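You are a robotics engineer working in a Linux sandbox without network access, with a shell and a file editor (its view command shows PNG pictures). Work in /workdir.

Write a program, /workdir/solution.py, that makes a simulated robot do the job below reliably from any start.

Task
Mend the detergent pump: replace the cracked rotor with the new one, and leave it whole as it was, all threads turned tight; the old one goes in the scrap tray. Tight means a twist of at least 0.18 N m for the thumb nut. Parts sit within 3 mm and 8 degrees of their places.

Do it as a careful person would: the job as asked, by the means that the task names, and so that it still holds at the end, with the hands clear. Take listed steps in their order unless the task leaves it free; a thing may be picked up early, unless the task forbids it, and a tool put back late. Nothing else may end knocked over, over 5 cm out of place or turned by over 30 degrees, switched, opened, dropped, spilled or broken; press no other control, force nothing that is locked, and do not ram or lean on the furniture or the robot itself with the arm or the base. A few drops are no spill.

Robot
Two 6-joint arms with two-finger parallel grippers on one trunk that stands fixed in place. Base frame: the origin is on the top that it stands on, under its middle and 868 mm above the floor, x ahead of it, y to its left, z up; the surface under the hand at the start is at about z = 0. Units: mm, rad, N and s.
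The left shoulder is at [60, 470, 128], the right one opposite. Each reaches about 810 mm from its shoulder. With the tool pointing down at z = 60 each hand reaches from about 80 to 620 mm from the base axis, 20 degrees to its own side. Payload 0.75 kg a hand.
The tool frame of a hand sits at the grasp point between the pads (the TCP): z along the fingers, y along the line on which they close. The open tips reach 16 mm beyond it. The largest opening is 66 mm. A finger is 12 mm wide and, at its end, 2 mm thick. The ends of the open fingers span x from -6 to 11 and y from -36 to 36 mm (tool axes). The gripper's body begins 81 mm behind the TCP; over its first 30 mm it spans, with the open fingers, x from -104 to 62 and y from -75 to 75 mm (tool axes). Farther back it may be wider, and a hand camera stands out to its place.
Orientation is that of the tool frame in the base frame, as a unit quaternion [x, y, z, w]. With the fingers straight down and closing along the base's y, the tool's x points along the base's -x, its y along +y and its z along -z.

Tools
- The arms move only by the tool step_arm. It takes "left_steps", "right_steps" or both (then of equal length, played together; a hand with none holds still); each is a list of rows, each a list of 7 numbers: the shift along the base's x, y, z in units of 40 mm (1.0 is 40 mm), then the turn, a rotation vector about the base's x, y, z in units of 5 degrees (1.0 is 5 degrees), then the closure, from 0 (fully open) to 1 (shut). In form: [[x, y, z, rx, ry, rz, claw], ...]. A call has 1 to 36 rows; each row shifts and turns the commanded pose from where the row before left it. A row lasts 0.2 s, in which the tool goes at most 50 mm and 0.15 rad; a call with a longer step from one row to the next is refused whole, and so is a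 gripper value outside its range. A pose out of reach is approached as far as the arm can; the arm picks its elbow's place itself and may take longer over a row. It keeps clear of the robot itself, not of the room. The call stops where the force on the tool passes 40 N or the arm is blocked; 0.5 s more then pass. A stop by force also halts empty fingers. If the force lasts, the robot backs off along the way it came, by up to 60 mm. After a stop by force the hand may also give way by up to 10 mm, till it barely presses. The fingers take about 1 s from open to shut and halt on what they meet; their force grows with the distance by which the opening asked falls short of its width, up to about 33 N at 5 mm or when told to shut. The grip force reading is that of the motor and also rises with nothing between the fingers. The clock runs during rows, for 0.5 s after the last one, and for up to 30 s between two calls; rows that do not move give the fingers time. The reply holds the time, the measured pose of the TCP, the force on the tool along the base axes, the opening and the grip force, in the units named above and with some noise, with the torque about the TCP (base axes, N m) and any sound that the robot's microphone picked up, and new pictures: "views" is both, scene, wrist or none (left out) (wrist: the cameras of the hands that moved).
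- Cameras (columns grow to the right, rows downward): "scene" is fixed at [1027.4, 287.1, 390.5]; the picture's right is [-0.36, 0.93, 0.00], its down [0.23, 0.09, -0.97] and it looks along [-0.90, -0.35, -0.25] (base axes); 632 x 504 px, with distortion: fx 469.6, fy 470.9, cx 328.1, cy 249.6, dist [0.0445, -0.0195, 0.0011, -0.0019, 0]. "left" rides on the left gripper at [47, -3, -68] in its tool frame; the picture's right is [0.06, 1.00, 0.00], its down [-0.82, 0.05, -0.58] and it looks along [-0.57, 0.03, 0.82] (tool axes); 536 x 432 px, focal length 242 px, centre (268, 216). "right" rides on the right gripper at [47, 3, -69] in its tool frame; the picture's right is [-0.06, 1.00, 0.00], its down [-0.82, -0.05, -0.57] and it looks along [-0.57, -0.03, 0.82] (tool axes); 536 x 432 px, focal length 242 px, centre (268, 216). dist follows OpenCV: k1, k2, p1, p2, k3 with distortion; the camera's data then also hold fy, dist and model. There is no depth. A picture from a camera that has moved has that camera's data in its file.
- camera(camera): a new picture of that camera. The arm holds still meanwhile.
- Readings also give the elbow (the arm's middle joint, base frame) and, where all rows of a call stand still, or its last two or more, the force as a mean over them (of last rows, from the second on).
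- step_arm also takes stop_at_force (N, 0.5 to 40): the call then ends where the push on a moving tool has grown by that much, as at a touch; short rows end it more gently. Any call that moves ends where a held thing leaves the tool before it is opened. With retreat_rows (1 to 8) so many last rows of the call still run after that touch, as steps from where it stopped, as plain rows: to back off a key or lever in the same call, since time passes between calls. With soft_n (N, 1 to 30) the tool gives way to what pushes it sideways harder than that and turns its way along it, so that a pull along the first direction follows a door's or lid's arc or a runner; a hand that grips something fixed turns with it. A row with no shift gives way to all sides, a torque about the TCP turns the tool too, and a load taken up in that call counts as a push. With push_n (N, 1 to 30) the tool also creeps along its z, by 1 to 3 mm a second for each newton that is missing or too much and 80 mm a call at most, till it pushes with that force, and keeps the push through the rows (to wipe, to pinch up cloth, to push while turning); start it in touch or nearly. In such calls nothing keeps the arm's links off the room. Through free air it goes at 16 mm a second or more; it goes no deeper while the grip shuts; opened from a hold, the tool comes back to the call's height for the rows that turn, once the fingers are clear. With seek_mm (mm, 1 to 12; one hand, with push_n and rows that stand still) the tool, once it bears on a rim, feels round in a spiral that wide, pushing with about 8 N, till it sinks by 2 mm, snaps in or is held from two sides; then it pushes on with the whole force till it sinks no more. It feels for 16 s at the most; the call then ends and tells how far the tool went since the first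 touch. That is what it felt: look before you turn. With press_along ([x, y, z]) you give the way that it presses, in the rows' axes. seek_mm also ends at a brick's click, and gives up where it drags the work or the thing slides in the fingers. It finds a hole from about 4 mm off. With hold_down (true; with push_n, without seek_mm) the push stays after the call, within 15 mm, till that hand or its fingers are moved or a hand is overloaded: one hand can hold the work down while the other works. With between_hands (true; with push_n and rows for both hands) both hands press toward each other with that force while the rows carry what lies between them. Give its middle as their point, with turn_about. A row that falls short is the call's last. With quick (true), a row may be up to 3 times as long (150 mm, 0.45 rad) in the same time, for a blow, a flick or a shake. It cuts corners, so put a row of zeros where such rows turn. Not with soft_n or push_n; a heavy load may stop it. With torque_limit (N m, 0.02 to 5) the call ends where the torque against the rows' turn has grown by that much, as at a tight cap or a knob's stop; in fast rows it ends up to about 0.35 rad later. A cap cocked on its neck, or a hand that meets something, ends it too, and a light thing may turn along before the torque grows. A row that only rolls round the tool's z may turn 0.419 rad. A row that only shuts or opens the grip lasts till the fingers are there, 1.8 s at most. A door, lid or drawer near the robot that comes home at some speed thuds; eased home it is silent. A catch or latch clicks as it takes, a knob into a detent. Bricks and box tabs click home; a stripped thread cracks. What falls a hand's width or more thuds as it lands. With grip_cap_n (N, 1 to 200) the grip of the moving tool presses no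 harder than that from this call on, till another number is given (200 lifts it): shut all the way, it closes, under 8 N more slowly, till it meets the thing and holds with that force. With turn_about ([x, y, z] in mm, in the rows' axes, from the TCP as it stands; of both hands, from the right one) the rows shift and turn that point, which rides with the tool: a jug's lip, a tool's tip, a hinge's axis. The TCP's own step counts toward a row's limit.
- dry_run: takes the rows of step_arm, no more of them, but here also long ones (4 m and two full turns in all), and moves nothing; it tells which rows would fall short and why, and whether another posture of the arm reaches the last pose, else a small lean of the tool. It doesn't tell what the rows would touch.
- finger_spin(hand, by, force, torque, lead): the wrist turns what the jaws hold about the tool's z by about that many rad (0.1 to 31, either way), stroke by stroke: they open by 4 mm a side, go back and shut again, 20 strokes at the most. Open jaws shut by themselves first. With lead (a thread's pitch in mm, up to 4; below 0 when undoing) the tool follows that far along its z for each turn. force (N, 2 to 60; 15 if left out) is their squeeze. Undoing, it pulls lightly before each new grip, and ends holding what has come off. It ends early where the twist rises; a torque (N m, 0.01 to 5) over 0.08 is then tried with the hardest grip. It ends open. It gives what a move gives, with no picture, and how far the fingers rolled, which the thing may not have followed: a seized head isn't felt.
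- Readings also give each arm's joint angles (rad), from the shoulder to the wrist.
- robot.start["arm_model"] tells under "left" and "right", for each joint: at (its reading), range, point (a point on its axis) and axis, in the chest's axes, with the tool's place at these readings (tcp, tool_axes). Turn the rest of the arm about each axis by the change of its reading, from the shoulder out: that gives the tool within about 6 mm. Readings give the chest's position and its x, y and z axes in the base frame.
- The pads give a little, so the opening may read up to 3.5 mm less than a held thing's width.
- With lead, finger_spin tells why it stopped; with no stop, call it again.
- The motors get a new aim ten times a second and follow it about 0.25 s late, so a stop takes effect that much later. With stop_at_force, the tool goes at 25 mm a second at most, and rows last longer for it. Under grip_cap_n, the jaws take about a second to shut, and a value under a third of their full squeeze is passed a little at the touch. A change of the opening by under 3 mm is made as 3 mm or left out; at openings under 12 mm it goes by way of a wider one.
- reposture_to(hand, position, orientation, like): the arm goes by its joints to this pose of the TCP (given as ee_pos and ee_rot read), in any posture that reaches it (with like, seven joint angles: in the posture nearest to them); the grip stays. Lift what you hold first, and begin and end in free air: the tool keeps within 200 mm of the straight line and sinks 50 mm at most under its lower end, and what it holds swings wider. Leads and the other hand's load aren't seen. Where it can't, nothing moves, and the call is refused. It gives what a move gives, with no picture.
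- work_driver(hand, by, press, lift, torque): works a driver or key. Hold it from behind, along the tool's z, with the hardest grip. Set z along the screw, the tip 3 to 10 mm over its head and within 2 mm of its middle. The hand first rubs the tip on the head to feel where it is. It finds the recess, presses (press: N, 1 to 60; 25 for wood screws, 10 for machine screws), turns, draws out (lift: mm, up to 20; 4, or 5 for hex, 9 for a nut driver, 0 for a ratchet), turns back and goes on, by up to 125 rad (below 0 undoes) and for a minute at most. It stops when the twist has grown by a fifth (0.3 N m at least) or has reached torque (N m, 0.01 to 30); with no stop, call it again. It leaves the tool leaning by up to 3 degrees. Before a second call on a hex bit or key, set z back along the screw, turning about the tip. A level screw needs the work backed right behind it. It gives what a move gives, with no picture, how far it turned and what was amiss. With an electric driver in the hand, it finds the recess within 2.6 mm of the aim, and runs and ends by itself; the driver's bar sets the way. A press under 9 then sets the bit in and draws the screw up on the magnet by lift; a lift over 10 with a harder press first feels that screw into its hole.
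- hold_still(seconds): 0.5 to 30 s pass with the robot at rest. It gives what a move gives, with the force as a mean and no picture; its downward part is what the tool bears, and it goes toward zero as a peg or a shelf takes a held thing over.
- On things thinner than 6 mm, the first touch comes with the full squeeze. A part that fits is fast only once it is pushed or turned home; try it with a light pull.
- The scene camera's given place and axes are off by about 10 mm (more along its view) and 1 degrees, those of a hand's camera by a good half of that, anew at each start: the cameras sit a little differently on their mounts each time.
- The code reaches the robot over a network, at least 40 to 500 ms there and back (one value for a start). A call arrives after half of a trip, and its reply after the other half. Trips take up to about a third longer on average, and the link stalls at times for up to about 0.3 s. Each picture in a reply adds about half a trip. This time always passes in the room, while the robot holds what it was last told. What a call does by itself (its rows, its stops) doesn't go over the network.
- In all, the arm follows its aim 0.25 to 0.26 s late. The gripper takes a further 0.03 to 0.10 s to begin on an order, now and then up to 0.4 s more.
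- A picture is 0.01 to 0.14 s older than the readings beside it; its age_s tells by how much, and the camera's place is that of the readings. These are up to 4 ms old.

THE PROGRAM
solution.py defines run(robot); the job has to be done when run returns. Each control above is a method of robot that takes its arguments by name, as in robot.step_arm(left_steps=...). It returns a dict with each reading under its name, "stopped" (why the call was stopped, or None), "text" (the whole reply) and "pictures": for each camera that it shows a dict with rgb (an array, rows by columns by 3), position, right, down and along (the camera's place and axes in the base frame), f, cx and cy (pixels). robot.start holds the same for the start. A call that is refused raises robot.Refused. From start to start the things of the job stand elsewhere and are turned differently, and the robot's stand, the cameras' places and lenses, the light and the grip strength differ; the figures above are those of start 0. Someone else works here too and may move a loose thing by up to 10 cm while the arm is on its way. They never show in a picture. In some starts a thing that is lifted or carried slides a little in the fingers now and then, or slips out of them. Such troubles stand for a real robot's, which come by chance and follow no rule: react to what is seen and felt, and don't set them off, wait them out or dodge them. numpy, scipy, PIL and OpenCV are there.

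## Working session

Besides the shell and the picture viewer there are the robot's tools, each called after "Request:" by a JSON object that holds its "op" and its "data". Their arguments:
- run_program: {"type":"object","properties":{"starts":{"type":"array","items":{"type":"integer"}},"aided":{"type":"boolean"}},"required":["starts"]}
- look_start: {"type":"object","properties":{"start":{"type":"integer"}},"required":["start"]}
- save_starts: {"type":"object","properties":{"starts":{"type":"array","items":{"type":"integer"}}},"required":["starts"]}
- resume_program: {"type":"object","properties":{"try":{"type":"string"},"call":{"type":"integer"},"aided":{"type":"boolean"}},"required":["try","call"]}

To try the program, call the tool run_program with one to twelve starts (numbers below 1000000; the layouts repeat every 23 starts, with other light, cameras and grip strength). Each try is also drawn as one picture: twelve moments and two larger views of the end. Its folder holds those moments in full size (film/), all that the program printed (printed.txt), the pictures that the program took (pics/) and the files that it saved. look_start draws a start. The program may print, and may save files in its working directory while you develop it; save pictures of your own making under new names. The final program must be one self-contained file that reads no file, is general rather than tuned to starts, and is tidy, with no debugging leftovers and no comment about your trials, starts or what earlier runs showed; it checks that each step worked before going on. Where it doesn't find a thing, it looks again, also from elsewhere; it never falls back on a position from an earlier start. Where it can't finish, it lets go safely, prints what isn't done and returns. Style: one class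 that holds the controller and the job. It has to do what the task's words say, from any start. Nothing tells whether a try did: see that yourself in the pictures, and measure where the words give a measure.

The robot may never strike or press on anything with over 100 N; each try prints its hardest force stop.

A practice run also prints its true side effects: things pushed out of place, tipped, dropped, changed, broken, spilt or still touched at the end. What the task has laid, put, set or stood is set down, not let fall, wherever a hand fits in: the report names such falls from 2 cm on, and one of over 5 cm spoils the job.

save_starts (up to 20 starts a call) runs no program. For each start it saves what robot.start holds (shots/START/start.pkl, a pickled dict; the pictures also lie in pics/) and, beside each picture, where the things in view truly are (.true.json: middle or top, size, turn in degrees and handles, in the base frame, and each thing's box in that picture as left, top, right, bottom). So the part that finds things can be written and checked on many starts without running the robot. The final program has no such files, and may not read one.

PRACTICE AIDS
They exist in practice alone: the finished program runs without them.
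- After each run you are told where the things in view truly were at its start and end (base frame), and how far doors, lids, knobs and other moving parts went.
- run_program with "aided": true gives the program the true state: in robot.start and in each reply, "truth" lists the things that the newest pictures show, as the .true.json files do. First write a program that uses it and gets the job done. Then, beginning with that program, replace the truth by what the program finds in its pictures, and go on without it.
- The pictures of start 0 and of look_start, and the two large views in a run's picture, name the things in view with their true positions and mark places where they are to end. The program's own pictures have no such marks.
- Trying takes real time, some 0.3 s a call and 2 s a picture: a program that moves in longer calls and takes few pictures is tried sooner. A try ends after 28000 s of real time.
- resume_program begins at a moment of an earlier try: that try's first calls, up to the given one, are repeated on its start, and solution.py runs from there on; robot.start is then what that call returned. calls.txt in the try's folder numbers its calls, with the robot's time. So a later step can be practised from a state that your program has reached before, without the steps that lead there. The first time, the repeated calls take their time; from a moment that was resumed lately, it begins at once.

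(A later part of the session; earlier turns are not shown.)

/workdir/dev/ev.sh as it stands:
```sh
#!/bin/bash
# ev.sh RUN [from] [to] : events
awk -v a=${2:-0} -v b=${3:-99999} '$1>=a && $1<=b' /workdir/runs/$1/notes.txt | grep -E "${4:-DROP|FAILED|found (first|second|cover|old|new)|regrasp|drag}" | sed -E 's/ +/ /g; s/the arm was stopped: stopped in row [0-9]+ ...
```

Request:
{"op": "run_program", "data": {"starts": [34,45,46,47,48,49,50,51], "aided": true}}

```text
start 34: the program ran to its end; ended at 915 s after 645 calls; force stops 0; side effects: none; picture: runs/029_start34/film.png
truly, at the start (base frame, mm): new rotor middle [488.0, 85.0, 14.0], turned 2.0 degrees; pump cover middle [320.0, 220.0, 69.0], turned -90.0 degrees; thumb nut middle [320.0, 262.0, 82.0], turned -90.0 degrees; thumb nut middle [320.0, 178.0, 82.0], turned -90.0 degrees; cracked rotor middle [320.0, 220.0, 64.0], turned -90.0 degrees; scrap tray top [381.0, 335.0, 4.0], turned -53.0 degrees; scrap tray middle [381.0, 335.0, 13.0], turned -53.0 degrees; main switch middle [559.0, 446.0, 73.0], turned to 0.0 degrees (shut 0.0, open 90.0); belt switch middle [559.0, 385.0, 73.0], turned to 0.0 degrees (shut 0.0, open 50.0); green wash button middle [559.0, 329.0, 68.0], slid to -0.0 (shut 0.0, open 4.0); large wooden board middle [604.0, -413.0, 6.0], turned -90.0 degrees; red stop button middle [559.0, 287.0, 68.0], slid to -0.0 (shut 0.0, open 4.0); fork middle [590.0, -271.0, 25.0], turned 68.0 degrees; fork middle [641.0, -252.0, 22.0], turned 144.0 degrees
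truly, at the end (base frame, mm): new rotor middle [320.0, 220.0, 64.0], turned -90.0 degrees; pump cover middle [321.0, 220.0, 69.0], turned -90.0 degrees; thumb nut middle [320.0, 262.0, 82.0], turned -77.0 degrees; thumb nut middle [320.0, 178.0, 82.0], turned -20.0 degrees; cracked rotor middle [382.0, 336.0, 18.0], turned -82.0 degrees; scrap tray top [381.0, 335.0, 4.0], turned -53.0 degrees; scrap tray middle [381.0, 335.0, 13.0], turned -53.0 degrees; large wooden board middle [604.0, -413.0, 6.0], turned -90.0 degrees; red stop button middle [559.0, 287.0, 68.0], slid to -0.0 (shut 0.0, open 4.0); green wash button middle [559.0, 329.0, 68.0], slid to -0.0 (shut 0.0, open 4.0); belt switch middle [559.0, 385.0, 73.0], turned to 0.0 degrees (shut 0.0, open 50.0); fork middle [590.0, -271.0, 25.0], turned 68.0 degrees; main switch middle [559.0, 446.0, 73.0], turned to 0.0 degrees (shut 0.0, open 90.0); fork middle [641.0, -252.0, 22.0], turned 144.0 degrees
truly, parts that move: main switch turns from 0 (shut) to 90 (open) degrees: 0 at the start, 0 to 0 on the way, 0 at the end; belt switch turns from 0 (shut) to 50 (open) degrees: 0 at the start, 0 to 0 on the way, 0 at the end; green wash button slides from 0 (shut) to 4 (open) mm: -0 at the start, -0 to -0 on the way, -0 at the end; red stop button slides from 0 (shut) to 4 (open) mm: -0 at the start, -0 to -0 on the way, -0 at the end
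The first nut is tight at 0.40 N m.
The second nut is tight at 0.35 N m.
The pump is mended, and the cracked rotor lies in the tray.

start 45: the program ran to its end; ended at 776 s after 484 calls; force stops 0; side effects: none; picture: runs/029_start45/film.png
truly, at the start (base frame, mm): new rotor middle [141.0, 272.0, 14.0], turned 150.0 degrees; pump cover middle [220.0, 220.0, 69.0], turned -90.0 degrees; thumb nut middle [220.0, 262.0, 82.0], turned -90.0 degrees; thumb nut middle [220.0, 178.0, 82.0], turned -90.0 degrees; cracked rotor middle [220.0, 220.0, 64.0], turned -90.0 degrees; scrap tray top [125.0, 73.0, 4.0], turned -5.0 degrees; large wooden board middle [504.0, -413.0, 6.0], turned -90.0 degrees; belt switch middle [459.0, 385.0, 73.0], turned to 0.0 degrees (shut 0.0, open 50.0); main switch middle [459.0, 446.0, 73.0], turned to 0.0 degrees (shut 0.0, open 90.0); green wash button middle [459.0, 329.0, 68.0], slid to -0.0 (shut 0.0, open 4.0); red stop button middle [459.0, 287.0, 68.0], slid to -0.0 (shut 0.0, open 4.0); fork middle [490.0, -271.0, 25.0], turned 68.0 degrees; fork middle [541.0, -252.0, 22.0], turned 144.0 degrees
truly, at the end (base frame, mm): new rotor middle [220.0, 220.0, 64.0], turned 90.0 degrees; pump cover middle [272.0, 428.0, 5.0], turned -13.0 degrees; thumb nut middle [365.0, 89.0, 8.0], turned -161.0 degrees; thumb nut middle [325.0, 221.0, 8.0], turned 25.0 degrees; cracked rotor middle [128.0, 75.0, 18.0], turned -126.0 degrees; scrap tray top [125.0, 73.0, 4.0], turned -5.0 degrees; main switch middle [459.0, 446.0, 73.0], turned to 0.0 degrees (shut 0.0, open 90.0); belt switch middle [459.0, 385.0, 73.0], turned to 0.0 degrees (shut 0.0, open 50.0); green wash button middle [459.0, 329.0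, 68.0], slid to -0.0 (shut 0.0, open 4.0); red stop button middle [459.0, 287.0, 68.0], slid to -0.0 (shut 0.0, open 4.0); large wooden board middle [504.0, -413.0, 6.0], turned -90.0 degrees; fork middle [490.0, -271.0, 25.0], turned 68.0 degrees; fork middle [541.0, -252.0, 22.0], turned 144.0 degrees; top bench drawer unit drawer middle [118.0, 200.0, -124.0], slid to 0.0 (shut 0.0, open 475.0); scrap tray middle [125.0, 73.0, 13.0], turned -5.0 degrees; second bench drawer unit drawer middle [118.0, 200.0, -259.0], slid to 0.0 (shut 0.0, open 475.0)
truly, parts that move: belt switch turns from 0 (shut) to 50 (open) degrees: 0 at the start, 0 to 0 on the way, 0 at the end; main switch turns from 0 (shut) to 90 (open) degrees: 0 at the start, 0 to 0 on the way, 0 at the end; green wash button slides from 0 (shut) to 4 (open) mm: -0 at the start, -0 to -0 on the way, -0 at the end; red stop button slides from 0 (shut) to 4 (open) mm: -0 at the start, -0 to -0 on the way, -0 at the end; top bench drawer unit drawer slides from 0 (shut) to 475 (open) mm: 0 at the start, 0 to 0 on the way, 0 at the end; second bench drawer unit drawer slides from 0 (shut) to 475 (open) mm: 0 at the start, 0 to 0 on the way, 0 at the end
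solution.py:1054: RuntimeWarning: Mean of empty slice.
  self.note('    bare', 100 * colour_mask(view, 'table')[region > 0].mean(), region.sum() / cv2.contourArea(border))  #D
  ret = ret.dtype.type(ret / rcount)
353 fit_cover: there is no room for the cover
361 fit_cover: there is no room for the cover
369 fit_cover: there is no room for the cover
377 fit_cover: there is no room for the cover
385 fit_cover: there is no room for the cover
393 fit_cover: there is no room for the cover
401 fit_cover: there is no room for the cover
411 fit_cover: there is no room for the cover
419 fit_cover: there is no room for the cover
427 fit_cover: there is no room for the cover
435 fit_cover: there is no room for the cover
443 fit_cover: there is no room for the cover
Not done: step 8: there is no room for the cover

start 46: the program ran to its end; ended at 739 s after 584 calls; force stops 0; side effects: none; picture: runs/029_start46/film.png
truly, at the start (base frame, mm): new rotor middle [182.0, 93.0, 14.0], turned -75.0 degrees; pump cover middle [220.0, 220.0, 69.0], turned -90.0 degrees; thumb nut middle [220.0, 262.0, 82.0], turned -90.0 degrees; thumb nut middle [220.0, 178.0, 82.0], turned -90.0 degrees; cracked rotor middle [220.0, 220.0, 64.0], turned -90.0 degrees; scrap tray top [190.0, 343.0, 4.0], turned -147.0 degrees; large wooden board middle [504.0, -413.0, 6.0], turned -90.0 degrees; fork middle [490.0, -271.0, 25.0], turned 68.0 degrees; fork middle [541.0, -252.0, 22.0], turned 144.0 degrees; scrap tray middle [190.0, 343.0, 13.0], turned -147.0 degrees; belt switch middle [459.0, 385.0, 73.0], turned to 0.0 degrees (shut 0.0, open 50.0); green wash button middle [459.0, 329.0, 68.0], slid to -0.0 (shut 0.0, open 4.0); red stop button middle [459.0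, 287.0, 68.0], slid to -0.0 (shut 0.0, open 4.0); main switch middle [459.0, 446.0, 73.0], turned to 0.0 degrees (shut 0.0, open 90.0)
truly, at the end (base frame, mm): new rotor middle [72.0, 355.0, 9.0], turned 123.0 degrees; pump cover middle [308.0, 84.0, 5.0], turned 0.0 degrees; thumb nut middle [308.0, 158.0, 8.0], turned 100.0 degrees; thumb nut middle [327.0, 219.0, 8.0], turned 18.0 degrees; cracked rotor middle [189.0, 345.0, 18.0], turned -57.0 degrees; scrap tray top [190.0, 343.0, 4.0], turned -147.0 degrees; scrap tray middle [190.0, 343.0, 13.0], turned -147.0 degrees; large wooden board middle [504.0, -413.0, 6.0], turned -90.0 degrees; fork middle [490.0, -271.0, 25.0], turned 68.0 degrees; fork middle [541.0, -252.0, 22.0], turned 144.0 degrees; green wash button middle [459.0, 329.0, 68.0], slid to -0.0 (shut 0.0, open 4.0); red stop button middle [459.0, 287.0, 68.0], slid to -0.0 (shut 0.0, open 4.0)
truly, parts that move: belt switch turns from 0 (shut) to 50 (open) degrees: 0 at the start, 0 to 0 on the way, 0 at the end; green wash button slides from 0 (shut) to 4 (open) mm: -0 at the start, -0 to -0 on the way, -0 at the end; red stop button slides from 0 (shut) to 4 (open) mm: -0 at the start, -0 to -0 on the way, -0 at the end; main switch turns from 0 (shut) to 90 (open) degrees: 0 at the start, 0 to 0 on the way, 0 at the end
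385 fit_rotor: the hand has no room at the new rotor
391 fit_rotor: the hand has no room at the new rotor
397 fit_rotor: the hand has no room at the new rotor
403 fit_rotor: the hand has no room at the new rotor
409 fit_rotor: the hand has no room at the new rotor
415 fit_rotor: the hand has no room at the new rotor
421 fit_rotor: the hand has no room at the new rotor
427 fit_rotor: the hand has no room at the new rotor
433 fit_rotor: the hand has no room at the new rotor
439 fit_rotor: the hand has no room at the new rotor
445 fit_rotor: the hand has no room at the new rotor
Not done: step 7: the hand has no room at the new rotor

start 47: the program ran to its end; ended at 1517 s after 1004 calls; force stops 0; side effects: none; picture: runs/029_start47/film.png
truly, at the start (base frame, mm): new rotor middle [210.0, -16.0, 14.0], turned 31.0 degrees; pump cover middle [270.0, 220.0, 69.0], turned -90.0 degrees; thumb nut middle [270.0, 262.0, 82.0], turned -90.0 degrees; thumb nut middle [270.0, 178.0, 82.0], turned -90.0 degrees; cracked rotor middle [270.0, 220.0, 64.0], turned -90.0 degrees; scrap tray top [206.0, 339.0, 4.0], turned 162.0 degrees; large wooden board middle [554.0, -413.0, 6.0], turned -90.0 degrees; fork middle [540.0, -271.0, 25.0], turned 68.0 degrees; fork middle [591.0, -252.0, 22.0], turned 144.0 degrees; belt switch middle [509.0, 385.0, 73.0], turned to 0.0 degrees (shut 0.0, open 50.0); main switch middle [509.0, 446.0, 73.0], turned to 0.0 degrees (shut 0.0, open 90.0); scrap tray middle [206.0, 339.0, 13.0], turned 162.0 degrees; green wash button middle [509.0, 329.0, 68.0], slid to -0.0 (shut 0.0, open 4.0); red stop button middle [509.0, 287.0, 68.0], slid to -0.0 (shut 0.0, open 4.0)
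truly, at the end (base frame, mm): new rotor middle [270.0, 220.0, 64.0], turned 90.0 degrees; pump cover middle [271.0, 220.0, 69.0], turned -90.0 degrees; thumb nut middle [270.0, 262.0, 82.0], turned -61.0 degrees; thumb nut middle [270.0, 178.0, 82.0], turned 138.0 degrees; cracked rotor middle [205.0, 339.0, 18.0], turned 161.0 degrees; scrap tray top [206.0, 339.0, 4.0], turned 162.0 degrees; scrap tray middle [206.0, 339.0, 13.0], turned 162.0 degrees; large wooden board middle [554.0, -413.0, 6.0], turned -90.0 degrees; red stop button middle [509.0, 287.0, 68.0], slid to -0.0 (shut 0.0, open 4.0); green wash button middle [509.0, 329.0, 68.0], slid to -0.0 (shut 0.0, open 4.0); fork middle [540.0, -271.0, 25.0], turned 68.0 degrees; belt switch middle [509.0, 385.0, 73.0], turned to 0.0 degrees (shut 0.0, open 50.0); fork middle [591.0, -252.0, 22.0], turned 144.0 degrees; main switch middle [509.0, 446.0, 73.0], turned to 0.0 degrees (shut 0.0, open 90.0)
truly, parts that move: belt switch turns from 0 (shut) to 50 (open) degrees: 0 at the start, 0 to 0 on the way, 0 at the end; main switch turns from 0 (shut) to 90 (open) degrees: 0 at the start, 0 to 0 on the way, 0 at the end; green wash button slides from 0 (shut) to 4 (open) mm: -0 at the start, -0 to -0 on the way, -0 at the end; red stop button slides from 0 (shut) to 4 (open) mm: -0 at the start, -0 to -0 on the way, -0 at the end
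329 remove_cover: stopped in row 1 : the held thing left t
384 scrap_rotor: stopped in row 4 : the held thing left t
523 fit_cover: stopped in row 5 : the held thing left t
The first nut is tight at 0.35 N m.
684 fit_nut: the second nut has been moved
The second nut is tight at 0.35 N m.
The pump is mended, and the cracked rotor lies in the tray.

start 48: the program ran to its end; ended at 971 s after 675 calls; force stops 0; side effects: scrap tray was pushed out of place; picture: runs/029_start48/film.png
truly, at the start (base frame, mm): new rotor middle [342.0, 42.0, 14.0], turned -177.0 degrees; pump cover middle [320.0, 320.0, 69.0], turned -90.0 degrees; thumb nut middle [320.0, 362.0, 82.0], turned -90.0 degrees; thumb nut middle [320.0, 278.0, 82.0], turned -90.0 degrees; cracked rotor middle [320.0, 320.0, 64.0], turned -90.0 degrees; scrap tray top [380.0, 201.0, 4.0], turned -175.0 degrees; large wooden board middle [604.0, -313.0, 6.0], turned -90.0 degrees; scrap tray middle [380.0, 201.0, 13.0], turned -175.0 degrees; red stop button middle [559.0, 387.0, 68.0], slid to -0.0 (shut 0.0, open 4.0); green wash button middle [559.0, 429.0, 68.0], slid to -0.0 (shut 0.0, open 4.0); fork middle [590.0, -171.0, 25.0], turned 68.0 degrees; belt switch middle [559.0, 485.0, 73.0], turned to 0.0 degrees (shut 0.0, open 50.0); main switch middle [559.0, 546.0, 73.0], turned to 0.0 degrees (shut 0.0, open 90.0); fork middle [641.0, -152.0, 22.0], turned 144.0 degrees
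truly, at the end (base frame, mm): new rotor middle [204.0, 271.0, 9.0], turned 105.0 degrees; pump cover middle [332.0, 467.0, 5.0], turned 0.0 degrees; thumb nut middle [422.0, 321.0, 8.0], turned -15.0 degrees; thumb nut middle [250.0, 192.0, 8.0], turned 5.0 degrees; cracked rotor middle [492.0, 248.0, 18.0], turned -112.0 degrees; scrap tray top [451.0, 249.0, 4.0], turned -22.0 degrees; large wooden board middle [604.0, -313.0, 6.0], turned -90.0 degrees; fork middle [590.0, -171.0, 25.0], turned 68.0 degrees; fork middle [641.0, -152.0, 22.0], turned 144.0 degrees
truly, parts that move: red stop button slides from 0 (shut) to 4 (open) mm: -0 at the start, -0 to -0 on the way, -0 at the end; green wash button slides from 0 (shut) to 4 (open) mm: -0 at the start, -0 to -0 on the way, -0 at the end; belt switch turns from 0 (shut) to 50 (open) degrees: 0 at the start, 0 to 0 on the way, 0 at the end; main switch turns from 0 (shut) to 90 (open) degrees: 0 at the start, 0 to 0 on the way, 0 at the end
113 remove_nut: the first nut has left the fingers
399 fit_rotor: the hand did not get to its place
412 fit_rotor: the hand did not get to its place
425 fit_rotor: the hand did not get to its place
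438 fit_rotor: the hand did not get to its place
450 fit_rotor: the new rotor lay too close to something
519 fit_rotor: stopped in row 5 : the held thing left t
556 fit_rotor: the new rotor was not found
588 fit_rotor: the new rotor was not found
620 fit_rotor: the new rotor was not found
652 fit_rotor: the new rotor was not found
Not done: step 7: the new rotor was not found

start 49: the program ran to its end; ended at 911 s after 667 calls; force stops 0; side effects: none; picture: runs/029_start49/film.png
truly, at the start (base frame, mm): new rotor middle [279.0, 74.0, 14.0], turned -154.0 degrees; pump cover middle [320.0, 220.0, 69.0], turned -90.0 degrees; thumb nut middle [320.0, 262.0, 82.0], turned -90.0 degrees; thumb nut middle [320.0, 178.0, 82.0], turned -90.0 degrees; cracked rotor middle [320.0, 220.0, 64.0], turned -90.0 degrees; scrap tray top [310.0, 390.0, 4.0], turned -90.0 degrees; scrap tray middle [310.0, 390.0, 13.0], turned -90.0 degrees; large wooden board middle [604.0, -413.0, 6.0], turned -90.0 degrees; fork middle [590.0, -271.0, 25.0], turned 68.0 degrees; belt switch middle [559.0, 385.0, 73.0], turned to 0.0 degrees (shut 0.0, open 50.0); green wash button middle [559.0, 329.0, 68.0], slid to -0.0 (shut 0.0, open 4.0); main switch middle [559.0, 446.0, 73.0], turned to 0.0 degrees (shut 0.0, open 90.0); red stop button middle [559.0, 287.0, 68.0], slid to -0.0 (shut 0.0, open 4.0); fork middle [641.0, -252.0, 22.0], turned 144.0 degrees
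truly, at the end (base frame, mm): new rotor middle [320.0, 220.0, 64.0], turned -90.0 degrees; pump cover middle [319.0, 221.0, 69.0], turned -90.0 degrees; thumb nut middle [320.0, 262.0, 82.0], turned -114.0 degrees; thumb nut middle [320.0, 178.0, 82.0], turned 91.0 degrees; cracked rotor middle [309.0, 392.0, 18.0], turned -61.0 degrees; scrap tray top [310.0, 390.0, 4.0], turned -90.0 degrees; scrap tray middle [310.0, 390.0, 13.0], turned -90.0 degrees; red stop button middle [559.0, 287.0, 68.0], slid to -0.0 (shut 0.0, open 4.0); large wooden board middle [604.0, -413.0, 6.0], turned -90.0 degrees; green wash button middle [559.0, 329.0, 68.0], slid to -0.0 (shut 0.0, open 4.0); belt switch middle [559.0, 385.0, 73.0], turned to 0.0 degrees (shut 0.0, open 50.0); fork middle [590.0, -271.0, 25.0], turned 68.0 degrees; top bench drawer unit drawer middle [218.0, 200.0, -124.0], slid to 0.0 (shut 0.0, open 475.0); main switch middle [559.0, 446.0, 73.0], turned to 0.0 degrees (shut 0.0, open 90.0); fork middle [641.0, -252.0, 22.0], turned 144.0 degrees
truly, parts that move: belt switch turns from 0 (shut) to 50 (open) degrees: 0 at the start, 0 to 0 on the way, 0 at the end; green wash button slides from 0 (shut) to 4 (open) mm: -0 at the start, -0 to -0 on the way, -0 at the end; main switch turns from 0 (shut) to 90 (open) degrees: 0 at the start, 0 to 0 on the way, 0 at the end; red stop button slides from 0 (shut) to 4 (open) mm: -0 at the start, -0 to -0 on the way, -0 at the end; top bench drawer unit drawer slides from 0 (shut) to 475 (open) mm: 0 at the start, 0 to 0 on the way, 0 at the end
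The first nut is tight at 0.37 N m.
The second nut is tight at 0.38 N m.
The pump is mended, and the cracked rotor lies in the tray.

start 50: the program ran to its end; ended at 780 s after 571 calls; force stops 0; side effects: none; picture: runs/029_start50/film.png
truly, at the start (base frame, mm): new rotor middle [250.0, 60.0, 14.0], turned -118.0 degrees; pump cover middle [270.0, 220.0, 69.0], turned -90.0 degrees; thumb nut middle [270.0, 262.0, 82.0], turned -90.0 degrees; thumb nut middle [270.0, 178.0, 82.0], turned -90.0 degrees; cracked rotor middle [270.0, 220.0, 64.0], turned -90.0 degrees; scrap tray top [260.0, 390.0, 4.0], turned -90.0 degrees; large wooden board middle [554.0, -413.0, 6.0], turned -90.0 degrees; belt switch middle [509.0, 385.0, 73.0], turned to 0.0 degrees (shut 0.0, open 50.0); scrap tray middle [260.0, 390.0, 13.0], turned -90.0 degrees; green wash button middle [509.0, 329.0, 68.0], slid to -0.0 (shut 0.0, open 4.0); main switch middle [509.0, 446.0, 73.0], turned to 0.0 degrees (shut 0.0, open 90.0); red stop button middle [509.0, 287.0, 68.0], slid to -0.0 (shut 0.0, open 4.0); fork middle [591.0, -252.0, 22.0], turned 144.0 degrees
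truly, at the end (base frame, mm): new rotor middle [270.0, 220.0, 64.0], turned -90.0 degrees; pump cover middle [269.0, 220.0, 69.0], turned -90.0 degrees; thumb nut middle [270.0, 262.0, 82.0], turned -115.0 degrees; thumb nut middle [270.0, 178.0, 82.0], turned -102.0 degrees; cracked rotor middle [260.0, 391.0, 18.0], turned -60.0 degrees; scrap tray top [260.0, 390.0, 4.0], turned -90.0 degrees; large wooden board middle [554.0, -413.0, 6.0], turned -90.0 degrees; scrap tray middle [260.0, 390.0, 13.0], turned -90.0 degrees; red stop button middle [509.0, 287.0, 68.0], slid to -0.0 (shut 0.0, open 4.0); green wash button middle [509.0, 329.0, 68.0], slid to -0.0 (shut 0.0, open 4.0); fork middle [540.0, -271.0, 25.0], turned 68.0 degrees; belt switch middle [509.0, 385.0, 73.0], turned to 0.0 degrees (shut 0.0, open 50.0); fork middle [591.0, -252.0, 22.0], turned 144.0 degrees
truly, parts that move: belt switch turns from 0 (shut) to 50 (open) degrees: 0 at the start, 0 to 0 on the way, 0 at the end; green wash button slides from 0 (shut) to 4 (open) mm: -0 at the start, -0 to -0 on the way, -0 at the end; main switch turns from 0 (shut) to 90 (open) degrees: 0 at the start, 0 to 0 on the way, 0 at the end; red stop button slides from 0 (shut) to 4 (open) mm: -0 at the start, -0 to -0 on the way, -0 at the end
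118 remove_nut: stopped in row 5 : the held thing left t
The first nut is tight at 0.39 N m.
The second nut is tight at 0.35 N m.
The pump is mended, and the cracked rotor lies in the tray.

start 51: the program ran to its end; ended at 1589 s after 983 calls; force stops 0; side effects: none; picture: runs/029_start51/film.png
truly, at the start (base frame, mm): new rotor middle [219.0, 187.0, 14.0], turned 76.0 degrees; pump cover middle [320.0, 220.0, 69.0], turned -90.0 degrees; thumb nut middle [320.0, 262.0, 82.0], turned -90.0 degrees; thumb nut middle [320.0, 178.0, 82.0], turned -90.0 degrees; cracked rotor middle [320.0, 220.0, 64.0], turned -90.0 degrees; scrap tray top [418.0, 266.0, 4.0], turned 177.0 degrees; large wooden board middle [604.0, -413.0, 6.0], turned -90.0 degrees; fork middle [590.0, -271.0, 25.0], turned 68.0 degrees; scrap tray middle [418.0, 266.0, 13.0], turned 177.0 degrees; main switch middle [559.0, 446.0, 73.0], turned to 0.0 degrees (shut 0.0, open 90.0); belt switch middle [559.0, 385.0, 73.0], turned to 0.0 degrees (shut 0.0, open 50.0); green wash button middle [559.0, 329.0, 68.0], slid to -0.0 (shut 0.0, open 4.0); fork middle [641.0, -252.0, 22.0], turned 144.0 degrees; red stop button middle [559.0, 287.0, 68.0], slid to -0.0 (shut 0.0, open 4.0)
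truly, at the end (base frame, mm): new rotor middle [320.0, 220.0, 64.0], turned 90.0 degrees; pump cover middle [320.0, 220.0, 69.0], turned -90.0 degrees; thumb nut middle [320.0, 262.0, 82.0], turned 150.0 degrees; thumb nut middle [320.0, 178.0, 82.0], turned 109.0 degrees; cracked rotor middle [417.0, 272.0, 18.0], turned -66.0 degrees; scrap tray top [417.0, 266.0, 4.0], turned 177.0 degrees; scrap tray middle [417.0, 266.0, 13.0], turned 177.0 degrees; large wooden board middle [604.0, -413.0, 6.0], turned -90.0 degrees; red stop button middle [559.0, 287.0, 68.0], slid to -0.0 (shut 0.0, open 4.0); green wash button middle [559.0, 329.0, 68.0], slid to -0.0 (shut 0.0, open 4.0); belt switch middle [559.0, 385.0, 73.0], turned to 0.0 degrees (shut 0.0, open 50.0); fork middle [590.0, -271.0, 25.0], turned 68.0 degrees; main switch middle [559.0, 446.0, 73.0], turned to 0.0 degrees (shut 0.0, open 90.0); fork middle [641.0, -252.0, 22.0], turned 144.0 degrees
truly, parts that move: main switch turns from 0 (shut) to 90 (open) degrees: 0 at the start, 0 to 0 on the way, 0 at the end; belt switch turns from 0 (shut) to 50 (open) degrees: 0 at the start, 0 to 0 on the way, 0 at the end; green wash button slides from 0 (shut) to 4 (open) mm: -0 at the start, -0 to -0 on the way, -0 at the end; red stop button slides from 0 (shut) to 4 (open) mm: -0 at the start, -0 to -0 on the way, -0 at the end
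The first nut is tight at 0.36 N m.
602 fit_nut: the second nut has been moved
The second nut is tight at 0.41 N m.
The pump is mended, and the cracked rotor lies in the tray.
```

```bash
cd /workdir && W=200 dev/ev.sh 029_start45 0 362 "DROP|FAILED|STEP|found|spot for|bare|regrasp|set down|pick" | cut -c1-200 | tail -50; W=200 dev/ev.sh 029_start45 325 354 "hold|remeasure|fingers|touch" | cut -c1-220
```

```text
0 STEP survey
14 STEP locate tray
23 found tray [131.9 80.9 12.5 ] tilt 0. yaw 174.5 rel [ -89.0 -143.8 0. ] [([125.0, 73.0, 13.0], -5.0, 0)]
23 STEP locate new rotor
32 found new rotor [142.5 276.7 14.7] tilt 0. yaw -119.9 rel [-79.3 52. 0.7] [([141.0, 272.0, 14.0], 150.0, 0)]
32 STEP remove_nut first nut
34 bare 100. 1.0
34 spot for first nut [105. 0. 0. -0. 0. 0.]
107 set down first nut [105.0 -0. 0.0 -0. -0.2 90. ] tilt 0.2 hand lean -0.
120 STEP remove_nut second nut
123 bare 100. 0.9
123 spot for second nut [ 90. -75. 0. -0. 0. 0.]
187 set down second nut [ 90.0 -74.9 0.0 0.0 -0.1 -60. ] tilt 0.1 hand lean -0.
199 STEP remove_cover
202 bare 95.9 1.
204 bare 100. 0.9
204 spot for cover [ 60. -165. 0. -0. 0. 90.]
218 set down cover [ 60. -165.0 0.0 -0.1 0. -90. ] tilt 0.1 hand lean 0.
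219 DROP cover [ 2.0 -7.4 125.0 -0.4 -0. -90.1]
219 FAILED remove_cover dropped
230 found cover [221.9 225.6 68.7] tilt 0. yaw -0.8 rel [ 0.3 1.1 63.7] [([220.0, 220.0, 69.0], -90.0, 0)]
230 STEP remove_cover
232 bare 96.0 1.0
234 bare 100. 0.9
234 spot for cover [ 60. -165. 0. -0. 0. 90.]
236 pick cover [-0.2 1.1 65.1 -0.0 0.0 0.1] merit 21.2 room 8.1 hold up [ 0. 0. -1.] hand lean -0.
248 set down cover [ 60. -164.9 0.5 0.1 -0. -90. ] tilt 0.1 hand lean -0.0
250 DROP cover [ 42.3 -125.4 121.2 0.0 1.3 -93.4]
250 FAILED remove_cover dropped
261 found cover [298.3 153.8 5.3] tilt 0. yaw -27.5 rel [ 77. -70.2 0.3] [([297.0, 149.0, 5.0], -117.0, 0)]
261 STEP remove_cover
261 STEP scrap_rotor
278 set down old rotor [ -90.4 -145.5 1.6 -0.2 0.1 -35.1] tilt 0.2 hand lean 0.
295 STEP fit_rotor
297 pick new rotor [-79.4 51.8 0.7 -0. -0. 60.3 ] merit 19.4 room 16.3 hold up [ 0. 0. -1.] hand lean -0.
326 STEP fit_cover
329 pick cover [ 77.4 -70.7 0.5 -0. 0. -27.3] merit 7.4 room 6.2 hold up [ 0.3 0. -0.9] hand lean 0.3
344 regrasp cover [ 0.2 -0. -0.9] [27.9 -0.1 27.6]
347 bare nan 0.
349 bare 100. 0.
351 bare 97.5 0.0
353 bare nan 0.
353 FAILED fit_cover there is no room for the cover
355 bare nan 0.
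357 bare 100. 0.0
359 bare 100. 0.0
361 bare nan 0.
361 FAILED fit_cover there is no room for the cover
329 remeasure cover [ 77.4 -70.7 0.5 -0. 0. -27.3] 100 1.
329 pick cover [ 77.4 -70.7 0.5 -0. 0. -27.3] merit 7.4 room 6.2 hold up [ 0.3 0. -0.9] hand lean 0.3
331 fingers 66 -> 65.4 0.1
334 remeasure cover [ 77.2 -69.8 0.5 -0. -0. -27.0] 104 1.
336 remeasure cover [ 77.6 -68.9 0.5 0.0 -0.0 -27.0] 100 1.
342 fingers 0 -> 55.1 33.3
344 hold cover [27.1 -0. 28.2] [(78, 0.9, [0.8, -0.1, -0.6], [0.0, 0.4, -0.2]), (78, 0.9, [0.7, -0.1, -0.6], [0.0, 0.5, -0.2])]
347 hold cover [27.9 -0.1 27.6] [(76, 0.9, [0.0, 0.0, 0.1], [-0.0, -0.1, -0.1]), (76, 0.9, [0.0, 0.0, 0.1], [-0.0, -0.1, -0.1])]
349 hold cover [27.9 -0.0 27.7 ] [(77, 0.9, [0.0, 0.0, -0.1], [-0.0, 0.2, -0.0]), (77, 0.9, [-0.0, 0.0, -0.1], [-0.0, 0.3, -0.0])]
351 hold cover [27.9 -0.0 27.6] [(75, 0.9, [-0.2, -0.0, 0.1], [-0.0, 0.1, -0.0]), (75, 0.9, [-0.2, -0.0, 0.1], [-0.0, 0.1, -0.0])]
353 hold cover [27.7 -0.0 27.7] [(76, 0.9, [0.2, -0.0, -0.0], [-0.0, -0.3, 0.0]), (76, 0.9, [0.3, -0.0, -0.0], [-0.0, -0.4, 0.0])]
```

```bash
cd /workdir && W=200 dev/ev.sh 029_start48 290 560 "DROP|FAILED|STEP|found|spot for|regrasp|set down|pick|drag|!!" | cut -c1-230
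```

```text
301 found old rotor [111.3 181.9 14.0] tilt 0. yaw 86.4 rel [-205.8 -136.1 0.0] [([120.0, 188.0, 14.0], -3.0, 0)]
301 STEP scrap_rotor
303 pick old rotor [-207.8 -137.1 -0.1 -0. 0. 87.2] merit 23.1 room 44.4 hold up [ 0. 0. -1.] hand lean -0.
315 set down old rotor [ 59.4 -119.8 3.1 0. 0.0 125.0] tilt 0.0 hand lean 0.0
330 STEP fit_rotor
332 pick new rotor [ 20.1 -280.3 -0.0 -0. 0. -87.2] merit 24.9 room 87.1 hold up [ 0. 0. -1.] hand lean 0.
344 DROP new rotor [ 4.2 -0.0 146.3 0.6 1.3 -0.7]
344 FAILED fit_rotor dropped
356 found new rotor [400.6 218.9 12.2] tilt 91.6 yaw -75.7 rel [ 79.7 -83.9 12.6] [([403.0, 223.0, 13.0], 14.0, 90)]
356 STEP fit_rotor
358 spot for new rotor [-90. -45. 0. -0. 0. -0.]
360 pick new rotor [ 80.2 -83.5 12.4 -55.6 -13.7 103.8] merit -0.9 room 3.6 hold up [1. 0. 0.0] hand lean -0.
372 regrasp new rotor [1. 0. 0.0] [-3.2 0. 9.1]
372 set down new rotor [ -99.7 -50.6 6.3 -22.9 39.9 -150. ] tilt 53.4 hand lean 0.6
374 DROP new rotor [ 9.5 -74.5 129.3 11.3 -11.7 -112.1]
374 FAILED fit_rotor dropped
386 found new rotor [428.5 224.2 12.9 ] tilt 87.8 yaw 93.5 rel [ 112.1 -106. 12.3] [([430.0, 228.0, 13.0], -177.0, 90)]
386 STEP fit_rotor
388 spot for new rotor [-90. -45. 0. -0. 0. -0.]
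390 pick new rotor [ 111.8 -105.5 12.5 -57.1 -3.8 -86.2] merit -101.1 room -1.5 hold up [ 1. 0. -0.0] hand lean 0.
399 FAILED fit_rotor the hand did not get to its place
400 STEP fit_rotor
402 spot for new rotor [-90. -45. 0. -0. 0. 0.]
404 pick new rotor [ 111.5 -104.2 12.6 -57.0 -4.3 -85.7] merit -96.8 room -1.4 hold up [-1. 0. -0.0] hand lean 0.
412 FAILED fit_rotor the hand did not get to its place
413 STEP fit_rotor
415 spot for new rotor [-90. -45. 0. -0. 0. 0.]
417 pick new rotor [ 108.5 -101.3 13.6 -57.1 -4.0 -85.9] merit -115.8 room -1.5 hold up [ 1. 0. -0.] hand lean 0.
425 FAILED fit_rotor the hand did not get to its place
426 STEP fit_rotor
428 spot for new rotor [-90. -45. 0. -0. 0. 0.]
430 pick new rotor [ 108.9 -101.6 13.2 -57.1 -3.6 -86.3] merit -123.7 room -1.9 hold up [-1. 0. -0.0] hand lean -0.
438 FAILED fit_rotor the hand did not get to its place
439 STEP fit_rotor
441 spot for new rotor [-90. -45. 0. -0. 0. 0.]
443 pick new rotor [ 108.1 -100.4 13.1 -57.1 -3.8 -86.1] merit -107.7 room -0.5 hold up [ 1. 0. -0.0] hand lean 0.
443 drag new rotor [ 103.7 -86.4 38.0 -0. 0. -179.6] [35. 0.] room 2.2 [([427.0, 233.0, 13.0], -177.0, 90)]
450 FAILED fit_rotor the new rotor lay too close to something else
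463 found new rotor [458.5 226.2 10.4] tilt 90.0 yaw 93.3 rel [ 142.0 -103.8 10.4] [([460.0, 230.0, 13.0], -177.0, 90)]
463 STEP fit_rotor
465 spot for new rotor [-90. -45. 0. -0. 0. -0.]
467 pick new rotor [ 142.4 -103.4 10.8 -57.1 -3.9 -86.1] merit 2.2 room 5.9 hold up [ 0.8 0. -0.5] hand lean -0.5
480 regrasp new rotor [ 0.8 -0.0 -0.5] [-16.7 0. 24.0]
480 set down new rotor [-94.5 -45.2 2.8 -1.2 18.7 180. ] tilt 19.1 hand lean 0.6
503 found new rotor [228.8 273.7 14. ] tilt 0. yaw -178.8 rel [-88.7 -43.6 0. ] [([231.0, 277.0, 14.0], 92.0, 0)]
505 pick new rotor [ -88.8 -43.8 -0.0 -0. -0. -178.5] merit 24.7 room 25.8 hold up [ 0. 0. -1.] hand lean -0.
519 !! ['stopped in row 5 (left hand): the held thing left the tool
519 FAILED fit_rotor stopped in row 5 (left hand): the held thing left the tool
556 FAILED fit_rotor the new rotor was not found
```

```bash
cd /workdir && W=220 dev/ev.sh 029_start48 505 590 "inspect|candidate|FAILED|!!|hold|touch|fingers" | cut -c1-230; W=200 dev/ev.sh 029_start48 388 452 "move|touch|remeasure" | cut -c1-200 | head -50
```

```text
505 pick new rotor [ -88.8 -43.8 -0.0 -0. -0. -178.5] merit 24.7 room 25.8 hold up [ 0. 0. -1.] hand lean -0.
507 fingers 31 -> 30.6 0.1
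516 fingers 0 -> 13.5 33.1
518 hold new rotor [ 2.5 0. 31.4] [(52, 1.0, [-0.4, -0.1, -0.2], [0.0, -0.0, -0.1]), (52, 1.0, [-0.4, -0.1, -0.3], [0.0, -0.1, -0.1])]
519 !! ['stopped in row 5 (left hand): the held thing left the tool
519 FAILED fit_rotor stopped in row 5 (left hand): the held thing left the tool
521 fingers 31 -> 30.9 0.
524 fingers 66 -> 66. 0.1
528 inspect new rotor [200.9 268.7 14. ] 12 [([204.0, 271.0, 9.0], 105.0, 90)]
532 candidate new rotor [201.8 266.7 1.9] low -7.6 tilt 84.0 yaw -166.5 109 0.9
532 candidate new rotor [202.0 266.9 1.8 ] low -7.4 tilt 87.2 yaw -166.5 108 0.8
532 candidate new rotor [202.3 266.8 -0.0] low -11.6 tilt 112.5 yaw -164.6 87 0.7
532 candidate new rotor [201.8 266.9 -0.4] low -13.9 tilt 125.8 yaw 14.5 73 0.6
536 inspect new rotor [201.2 268.6 14. ] 12 [([204.0, 271.0, 9.0], 105.0, 90)]
540 candidate new rotor [201.8 267.0 1.8] low -7.3 tilt 87. yaw -166.7 107 0.8
540 candidate new rotor [201.5 266.9 -0.2] low -12.9 tilt 120.0 yaw -165.4 79 0.6
540 candidate new rotor [201.9 266.7 -0.7] low -12.8 tilt 115.5 yaw -164.0 79 0.6
540 candidate new rotor [201.8 267.8 5.7] low -12.7 tilt 93.5 yaw -170.4 73 0.6
556 FAILED fit_rotor the new rotor was not found
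560 inspect new rotor [201.1 268.7 14. ] 12 [([204.0, 271.0, 9.0], 105.0, 90)]
564 candidate new rotor [201.9 267.1 1.9] low -7.4 tilt 86.8 yaw -166.6 107 0.8
564 candidate new rotor [204.6 267.6 -5.4] low -20.8 tilt 160.9 yaw -165.6 73 0.6
564 candidate new rotor [202.1 267.2 5. ] low -12.7 tilt 92.4 yaw -171.4 70 0.6
564 candidate new rotor [202.2 268.0 7.0] low -12.4 tilt 97.9 yaw -179.7 64 0.6
568 inspect new rotor [201.3 268.8 14. ] 12 [([204.0, 271.0, 9.0], 105.0, 90)]
572 candidate new rotor [201.9 266.9 1.7] low -7.6 tilt 87.0 yaw -166.6 108 0.9
572 candidate new rotor [201.9 266.9 1.4] low -9.5 tilt 86.8 yaw -167.0 98 0.8
572 candidate new rotor [200.7 267.2 4.8] low -11.4 tilt 59.0 yaw -167.1 70 0.5
572 candidate new rotor [206.3 266.0 2.1] low -17.6 tilt 44.0 yaw -67.5 57 0.5
588 FAILED fit_rotor the new rotor was not found
389 move [ 121.4 -112.4 150. -0. -0. -34.7] miss [ 0.8 3.0 -1.2] [ 0.2 0.1 -0.3] lag [ -9.4 -12.9 25.1 2.5 -46.3 -9.1 ] F [-2.6, 1.4, -0.7]
390 remeasure new rotor [ 111.8 -105.5 12.5 -57.1 -3.8 -86.2] 36 0.7
393 move [110.6 -86.8 121.0 0.2 0.0 -86.1 ] miss [ 0.6 1.0 -1.3 ] [ 0.7 -0.7 0.5] lag [ -6.0 -12.9 22.6 3.7 -46.5 -1.9] F [2.4, -1.7, -0.5]
394 move [110.6 -86.8 67.5 0.2 0.0 -86.1 ] miss [-2.1 0.3 2.9] [-0.1 -0.5 0.4] lag [ -9.3 -12.3 18.9 15. -41.4 -14.4] F [0.6, -1.0, 1.6]
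395 move [110.6 -86.8 67.5 0.2 0.0 -86.1 ] miss [-1.4 0.1 -0.6] [0.3 0.1 0.5 ] lag [-11.2 -3.3 11.2 16.9 -37.5 -21.5] F [-3.4, 0.5, 0.2]
396 remeasure new rotor [ 112.3 -105.4 12.5 -57.0 -4.0 -86.0] 51 0.7
397 move [112.1 -86.8 51.2 0.4 1.6 -85.8] miss [0.3 0.2 1.0] [-0.0 -0.2 -0.1] lag [-13.0 -3.4 10.1 15. -39.6 -20. ] F [-3.4, 0.8, -0.2]
398 remeasure new rotor [ 112.3 -105.6 12.5 -57.1 -3.4 -86.5] 55 0.8
399 move [111.7 -86.8 22.7 0.6 3.2 -86.4] miss [ 0.6 -1.1 10.2] [-0.3 -1.0 0.1] lag [-12.8 -1.3 9.0 15. -38.0 -18.5] F [-4.8, 3.1, 17.0]
400 move [112.3 -87.9 131. 0.2 2.1 -86.3] miss [ 1.8 -0.5 -4.4] [ 0.3 0.4 -0.1] lag [-12.8 -1.3 9.0 15. -38.0 -18.5] F [0.1, 0.0, -2.1]
401 move [-94.0 -40.2 220. -0. -0. -49.3] miss [ 0.5 -4.4 4.7] [-0.8 0.1 -0.3] lag [-12.8 -10.8 14.3 15. -39.7 -16.9] F [2.1, -1.3, 1.6]
403 move [ 121.5 -112.0 150. -0. -0. -34.7] miss [ 1.0 2.6 -2.2] [-0.1 0.5 -0.2 ] lag [-12.8 -14.4 26.6 7.6 -42.9 -13.1] F [-2.3, 2.0, -0.2]
404 remeasure new rotor [ 111.5 -104.2 12.6 -57.0 -4.3 -85.7] 38 0.7
405 move [109.6 -79.2 121.0 -0.0 -0. 94.3] miss [ 0.1 1.1 -0.5] [-0.9 -0.2 -0.1] lag [ -7.3 -16.3 24.9 3.0 -43.0 -13.1] F [2.6, -2.2, 0.8]
406 move [109.6 -79.2 67.6 -0.0 -0. 94.3] miss [-2.2 0.0 2.7] [-0.6 -0.5 -0.4 ] lag [ -2.2 -11.1 15.8 -5.5 -32.1 -3.6] F [0.2, -0.4, 2.2]
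407 move [109.6 -79.2 67.6 -0.0 -0. 94.3] miss [-2.3 0.1 0.0] [-0.3 0.1 -0.3] lag [ -2.3 -0.7 5.3 -9.2 -24.0 2.1] F [-2.6, 1.8, 0.0]
408 remeasure new rotor [ 112.2 -104.4 12.9 -57.2 -2.6 -87.3] 62 0.7
409 move [111.8 -77.6 50.2 -2.7 1.1 92.6] miss [0.8 2.1 1.1] [ 0.1 -0.2 0.4] lag [ -2.3 3.3 -0.8 -13.8 -21.2 7.9] F [1.5, -1.0, 0.7]
410 remeasure new rotor [ 112.5 -104.6 13.6 57.1 3.4 -86.6 ] 67 0.7
411 move [111.1 -79.0 22.1 -3.7 0.4 93.3] miss [ 1.5 -4.5 10.5] [-0.6 -1.0 -0.3] lag [ -0.5 6.2 -2.6 -10.5 -20.4 3.3] F [-2.9, 3.0, 14.2]
412 move [111.1 -79.0 22.1 -3.7 0.4 93.3] miss [ 2.1 -4.7 10.2] [-1.0 -1.3 -0.6] lag [ -4.4 17.6 2.1 -11.0 -23.9 2.6] F [-3.5, -0.5, 20.9]
413 move [113.3 -83.7 131.0 -4.7 -0.8 92.7] miss [ 1.7 0.6 -3.6] [0.4 0.5 0.3] lag [ -0.5 6.2 -2.6 -10.5 -20.4 3.3] F [0.0, 0.3, -1.4]
414 move [-94.0 -40.2 220. -0. -0. -49.3] miss [ 1.8 -3.8 6.8] [ 0.5 -0.2 -0.8] lag [ -0.5 -2.1 2.5 -8.4 -24.2 0.4] F [2.2, -0.8, 0.7]
416 move [ 121.8 -111. 150. -0. -0. -34.5] miss [ 1.0 1.0 -2.3] [ 0.6 0.3 -0.1] lag [ -7.6 -11.9 24.3 -2.3 -39.2 1.9] F [-1.9, 0.9, -0.5]
417 remeasure new rotor [ 108.5 -101.3 13.6 -57.1 -4.0 -85.9] 38 0.7
418 move [107.2 -82.5 121.0 0.1 0.0 -85.9] miss [ 0.0 1.7 -1.1 ] [ 0.5 -0.3 0.4] lag [ -7.2 -17.9 29.0 1.0 -44.6 3.5] F [2.7, -2.6, 0.5]
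419 move [107.2 -82.5 67.7 0.1 0.0 -85.9] miss [-2.5 1.8 2.8] [ 0.0 -0.5 0.4] lag [ -8.2 -16.8 25.1 8.1 -42.0 -4. ] F [1.1, -0.8, 1.6]
420 move [107.2 -82.5 67.7 0.1 0.0 -85.9] miss [-2.2 0.8 0.2] [0.2 0.1 0.2] lag [ -9.6 -6.4 15.0 11.9 -38.3 -11.4] F [-2.7, 1.8, -0.4]
421 remeasure new rotor [ 108.6 -101.1 13.5 -57.1 -3.4 -86.5] 50 0.7
422 move [108.4 -82.9 51.9 1.1 1.3 -86.5] miss [0.9 0.2 0.6] [ 0.1 -0.4 0.1] lag [-10.8 -3.4 11.0 13.1 -39.8 -15.9] F [-2.8, 1.9, -1.0]
423 remeasure new rotor [ 108.6 -101.3 13.1 -57.1 -3.6 -86.3] 54 0.8
424 move [107.7 -82.6 22.7 1.7 2.0 -86.2] miss [ 0.3 -0.3 10.1 ] [-0.4 -0.6 0.1] lag [-11.4 -2.0 10.2 15. -37.1 -19.8] F [-3.7, 1.4, 13.9]
425 move [107.7 -82.6 22.7 1.7 2.0 -86.2] miss [ 2.1 -1.2 10. ] [-0.6 -0.8 -0.0] lag [-11.4 12.0 10.0 14.1 -42.5 -20.7] F [-7.4, 3.9, 20.1]
426 move [109.8 -83.8 131.0 1.1 1.2 -86.3] miss [-0.1 -0.7 -3.7] [0.2 0.7 0.0] lag [-11.4 -2.0 10.2 15. -37.1 -19.8] F [0.1, -0.5, -1.8]
427 move [-94.0 -40.2 220. -0. -0. -49.3] miss [ 0.8 -4.6 4.7] [-0.7 0.1 -0.3] lag [-11.4 -9.4 13.7 15. -40.9 -19.2] F [1.2, -0.5, 1.3]
429 move [ 117.8 -107.6 150. -0. -0. -34.5] miss [-1.1 2.0 -0.3] [-0.4 0.2 -0.2] lag [-12.0 -14.1 26.9 8.8 -44.5 -16.2] F [-1.5, 1.6, -1.3]
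430 remeasure new rotor [ 108.9 -101.6 13.2 -57.1 -3.6 -86.3] 36 0.7
431 move [107.3 -76.9 121.0 0.2 0.0 93.6] miss [ 0.2 0.9 -1.4] [-1.0 -0.2 -0. ] lag [ -8.3 -9.4 19.0 3.1 -40.8 -16.2] F [2.4, -1.7, -0.3]
432 move [107.3 -76.9 67.9 0.2 0.0 93.6] miss [-2.0 0.1 2.3] [-0.2 -0.3 -0.5 ] lag [ -2.8 -4.8 8.9 -6.4 -27.7 -7.5] F [0.6, 0.3, 0.6]
433 remeasure new rotor [ 109.1 -100.6 13.0 -56.7 -3.3 -86.5] 51 0.6
434 move [107.7 -79.5 53.5 5.5 0.1 93.3] miss [-2.2 -1.1 0.7] [-0.3 0.1 -0.4] lag [ -3.7 3.0 1.7 -7.3 -23.9 -2.8] F [-2.1, 1.3, -0.3]
435 move [107.7 -79.5 53.5 5.5 0.1 93.3] miss [ 0.5 1.0 -0.1] [0.0 0.0 0.1] lag [ -5.4 6.6 -2.2 -10.6 -22.3 1.9] F [-1.7, 0.3, 0.6]
436 remeasure new rotor [ 108.6 -102.1 12.9 -57.1 -3.0 -86.9] 64 0.6
437 move [107.3 -77.2 22.6 0.0 0.2 93.0] miss [ 2.6 -2.2 9.9] [-0.6 -1.0 -0.0] lag [ -3.7 6.2 -1.9 -10.9 -23.1 2.2] F [-2.8, 0.9, 16.4]
438 move [107.3 -77.2 22.6 0.0 0.2 93.0] miss [ 2.9 -2.5 9.6] [-0.6 -1.4 -0.3] lag [ -4.2 18.0 1.2 -11.6 -24.5 2.1] F [-2.1, -0.6, 19.0]
439 move [110.2 -79.7 131.0 -0.6 -1.1 92.7] miss [ 0.7 0.1 -3.9] [0.3 0.6 0.1] lag [ -3.7 6.2 -1.9 -10.9 -23.1 2.2] F [-1.1, 0.5, -1.9]
440 move [-94.0 -40.2 220. -0. -0. -49.3] miss [ 3.1 -2.8 6.8] [ 0.7 -0.4 -0.1] lag [ -3.7 -1.5 1.6 -11.7 -26.4 1.7] F [1.3, -1.1, 0.8]
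442 move [ 117.8 -108.5 150. -0. -0. -34.6] miss [-0.8 1.8 -1.5] [ 0.4 0.2 -0.1] lag [ -9.1 -11.5 23.7 -2.9 -41.5 -2.3] F [-2.8, 1.0, -1.2]
443 remeasure new rotor [ 108.1 -100.4 13.1 -57.1 -3.8 -86.1] 39 0.7
446 move [ 103.7 -86.4 121.0 -0. 0. -179.6] miss [ 0.2 0.6 -1.5] [-0.3 -0.9 0.4] lag [ -8.7 -11.5 20.7 -0.7 -43.0 -0.9] F [2.8, -1.7, 0.3]
```

```bash
cd /workdir && cat dev/v12.py; python3 - <<'EOF'
import pickle
d=pickle.load(open('/workdir/runs/029_start48/log.pkl','rb'))
last=None
for i,e in enumerate(d['log']):
    for t in e.get('truth') or []:
        if t['name']=='scrap tray' and 'centre' in t:
            k=(t['centre'],t['yaw'])
            if k!=last: print(i+1,k); last=k
EOF
```

```text
from rep import *
import sys
R=Run(sys.argv[1]); ims=[]
for a in sys.argv[2:]:
    n,name=a.split(':'); n=int(n); name={'1':'first nut','2':'second nut','c':'cover','o':'old rotor','n':'new rotor'}[name]
    n=max(k for k in R.looks() if k<=n)
    j,v=R.job(n,True); f=inverse(j.mount())@j.hold if j.held==name else inverse(v['camera'])@j.loose[name]
    ims.append(draw(M,j.reading['pictures']['left']['rgb'],v,[(THINGS[name]['shape'],f,v['hidden'][:4])],sc=1))
mont(ims,'/workdir/dev/m.png',3)
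1 ([380.0, 201.0, 13.0], -175.0)
344 ([381.0, 201.0, 13.0], -175.0)
369 ([376.0, 199.0, 13.0], -174.0)
371 ([374.0, 201.0, 29.0], -175.0)
372 ([376.0, 200.0, 30.0], -174.0)
373 ([378.0, 199.0, 112.0], -174.0)
374 ([416.0, 251.0, 13.0], -21.0)
399 ([417.0, 250.0, 12.0], -21.0)
400 ([416.0, 251.0, 13.0], -21.0)
411 ([417.0, 251.0, 12.0], -21.0)
412 ([418.0, 250.0, 12.0], -21.0)
413 ([416.0, 253.0, 13.0], -21.0)
424 ([416.0, 253.0, 12.0], -21.0)
425 ([417.0, 253.0, 12.0], -21.0)
426 ([417.0, 253.0, 13.0], -21.0)
437 ([417.0, 253.0, 12.0], -21.0)
439 ([416.0, 254.0, 13.0], -21.0)
448 ([416.0, 254.0, 12.0], -21.0)
449 ([449.0, 251.0, 12.0], -21.0)
450 ([449.0, 251.0, 13.0], -21.0)
476 ([453.0, 250.0, 13.0], -22.0)
477 ([451.0, 249.0, 13.0], -22.0)
```

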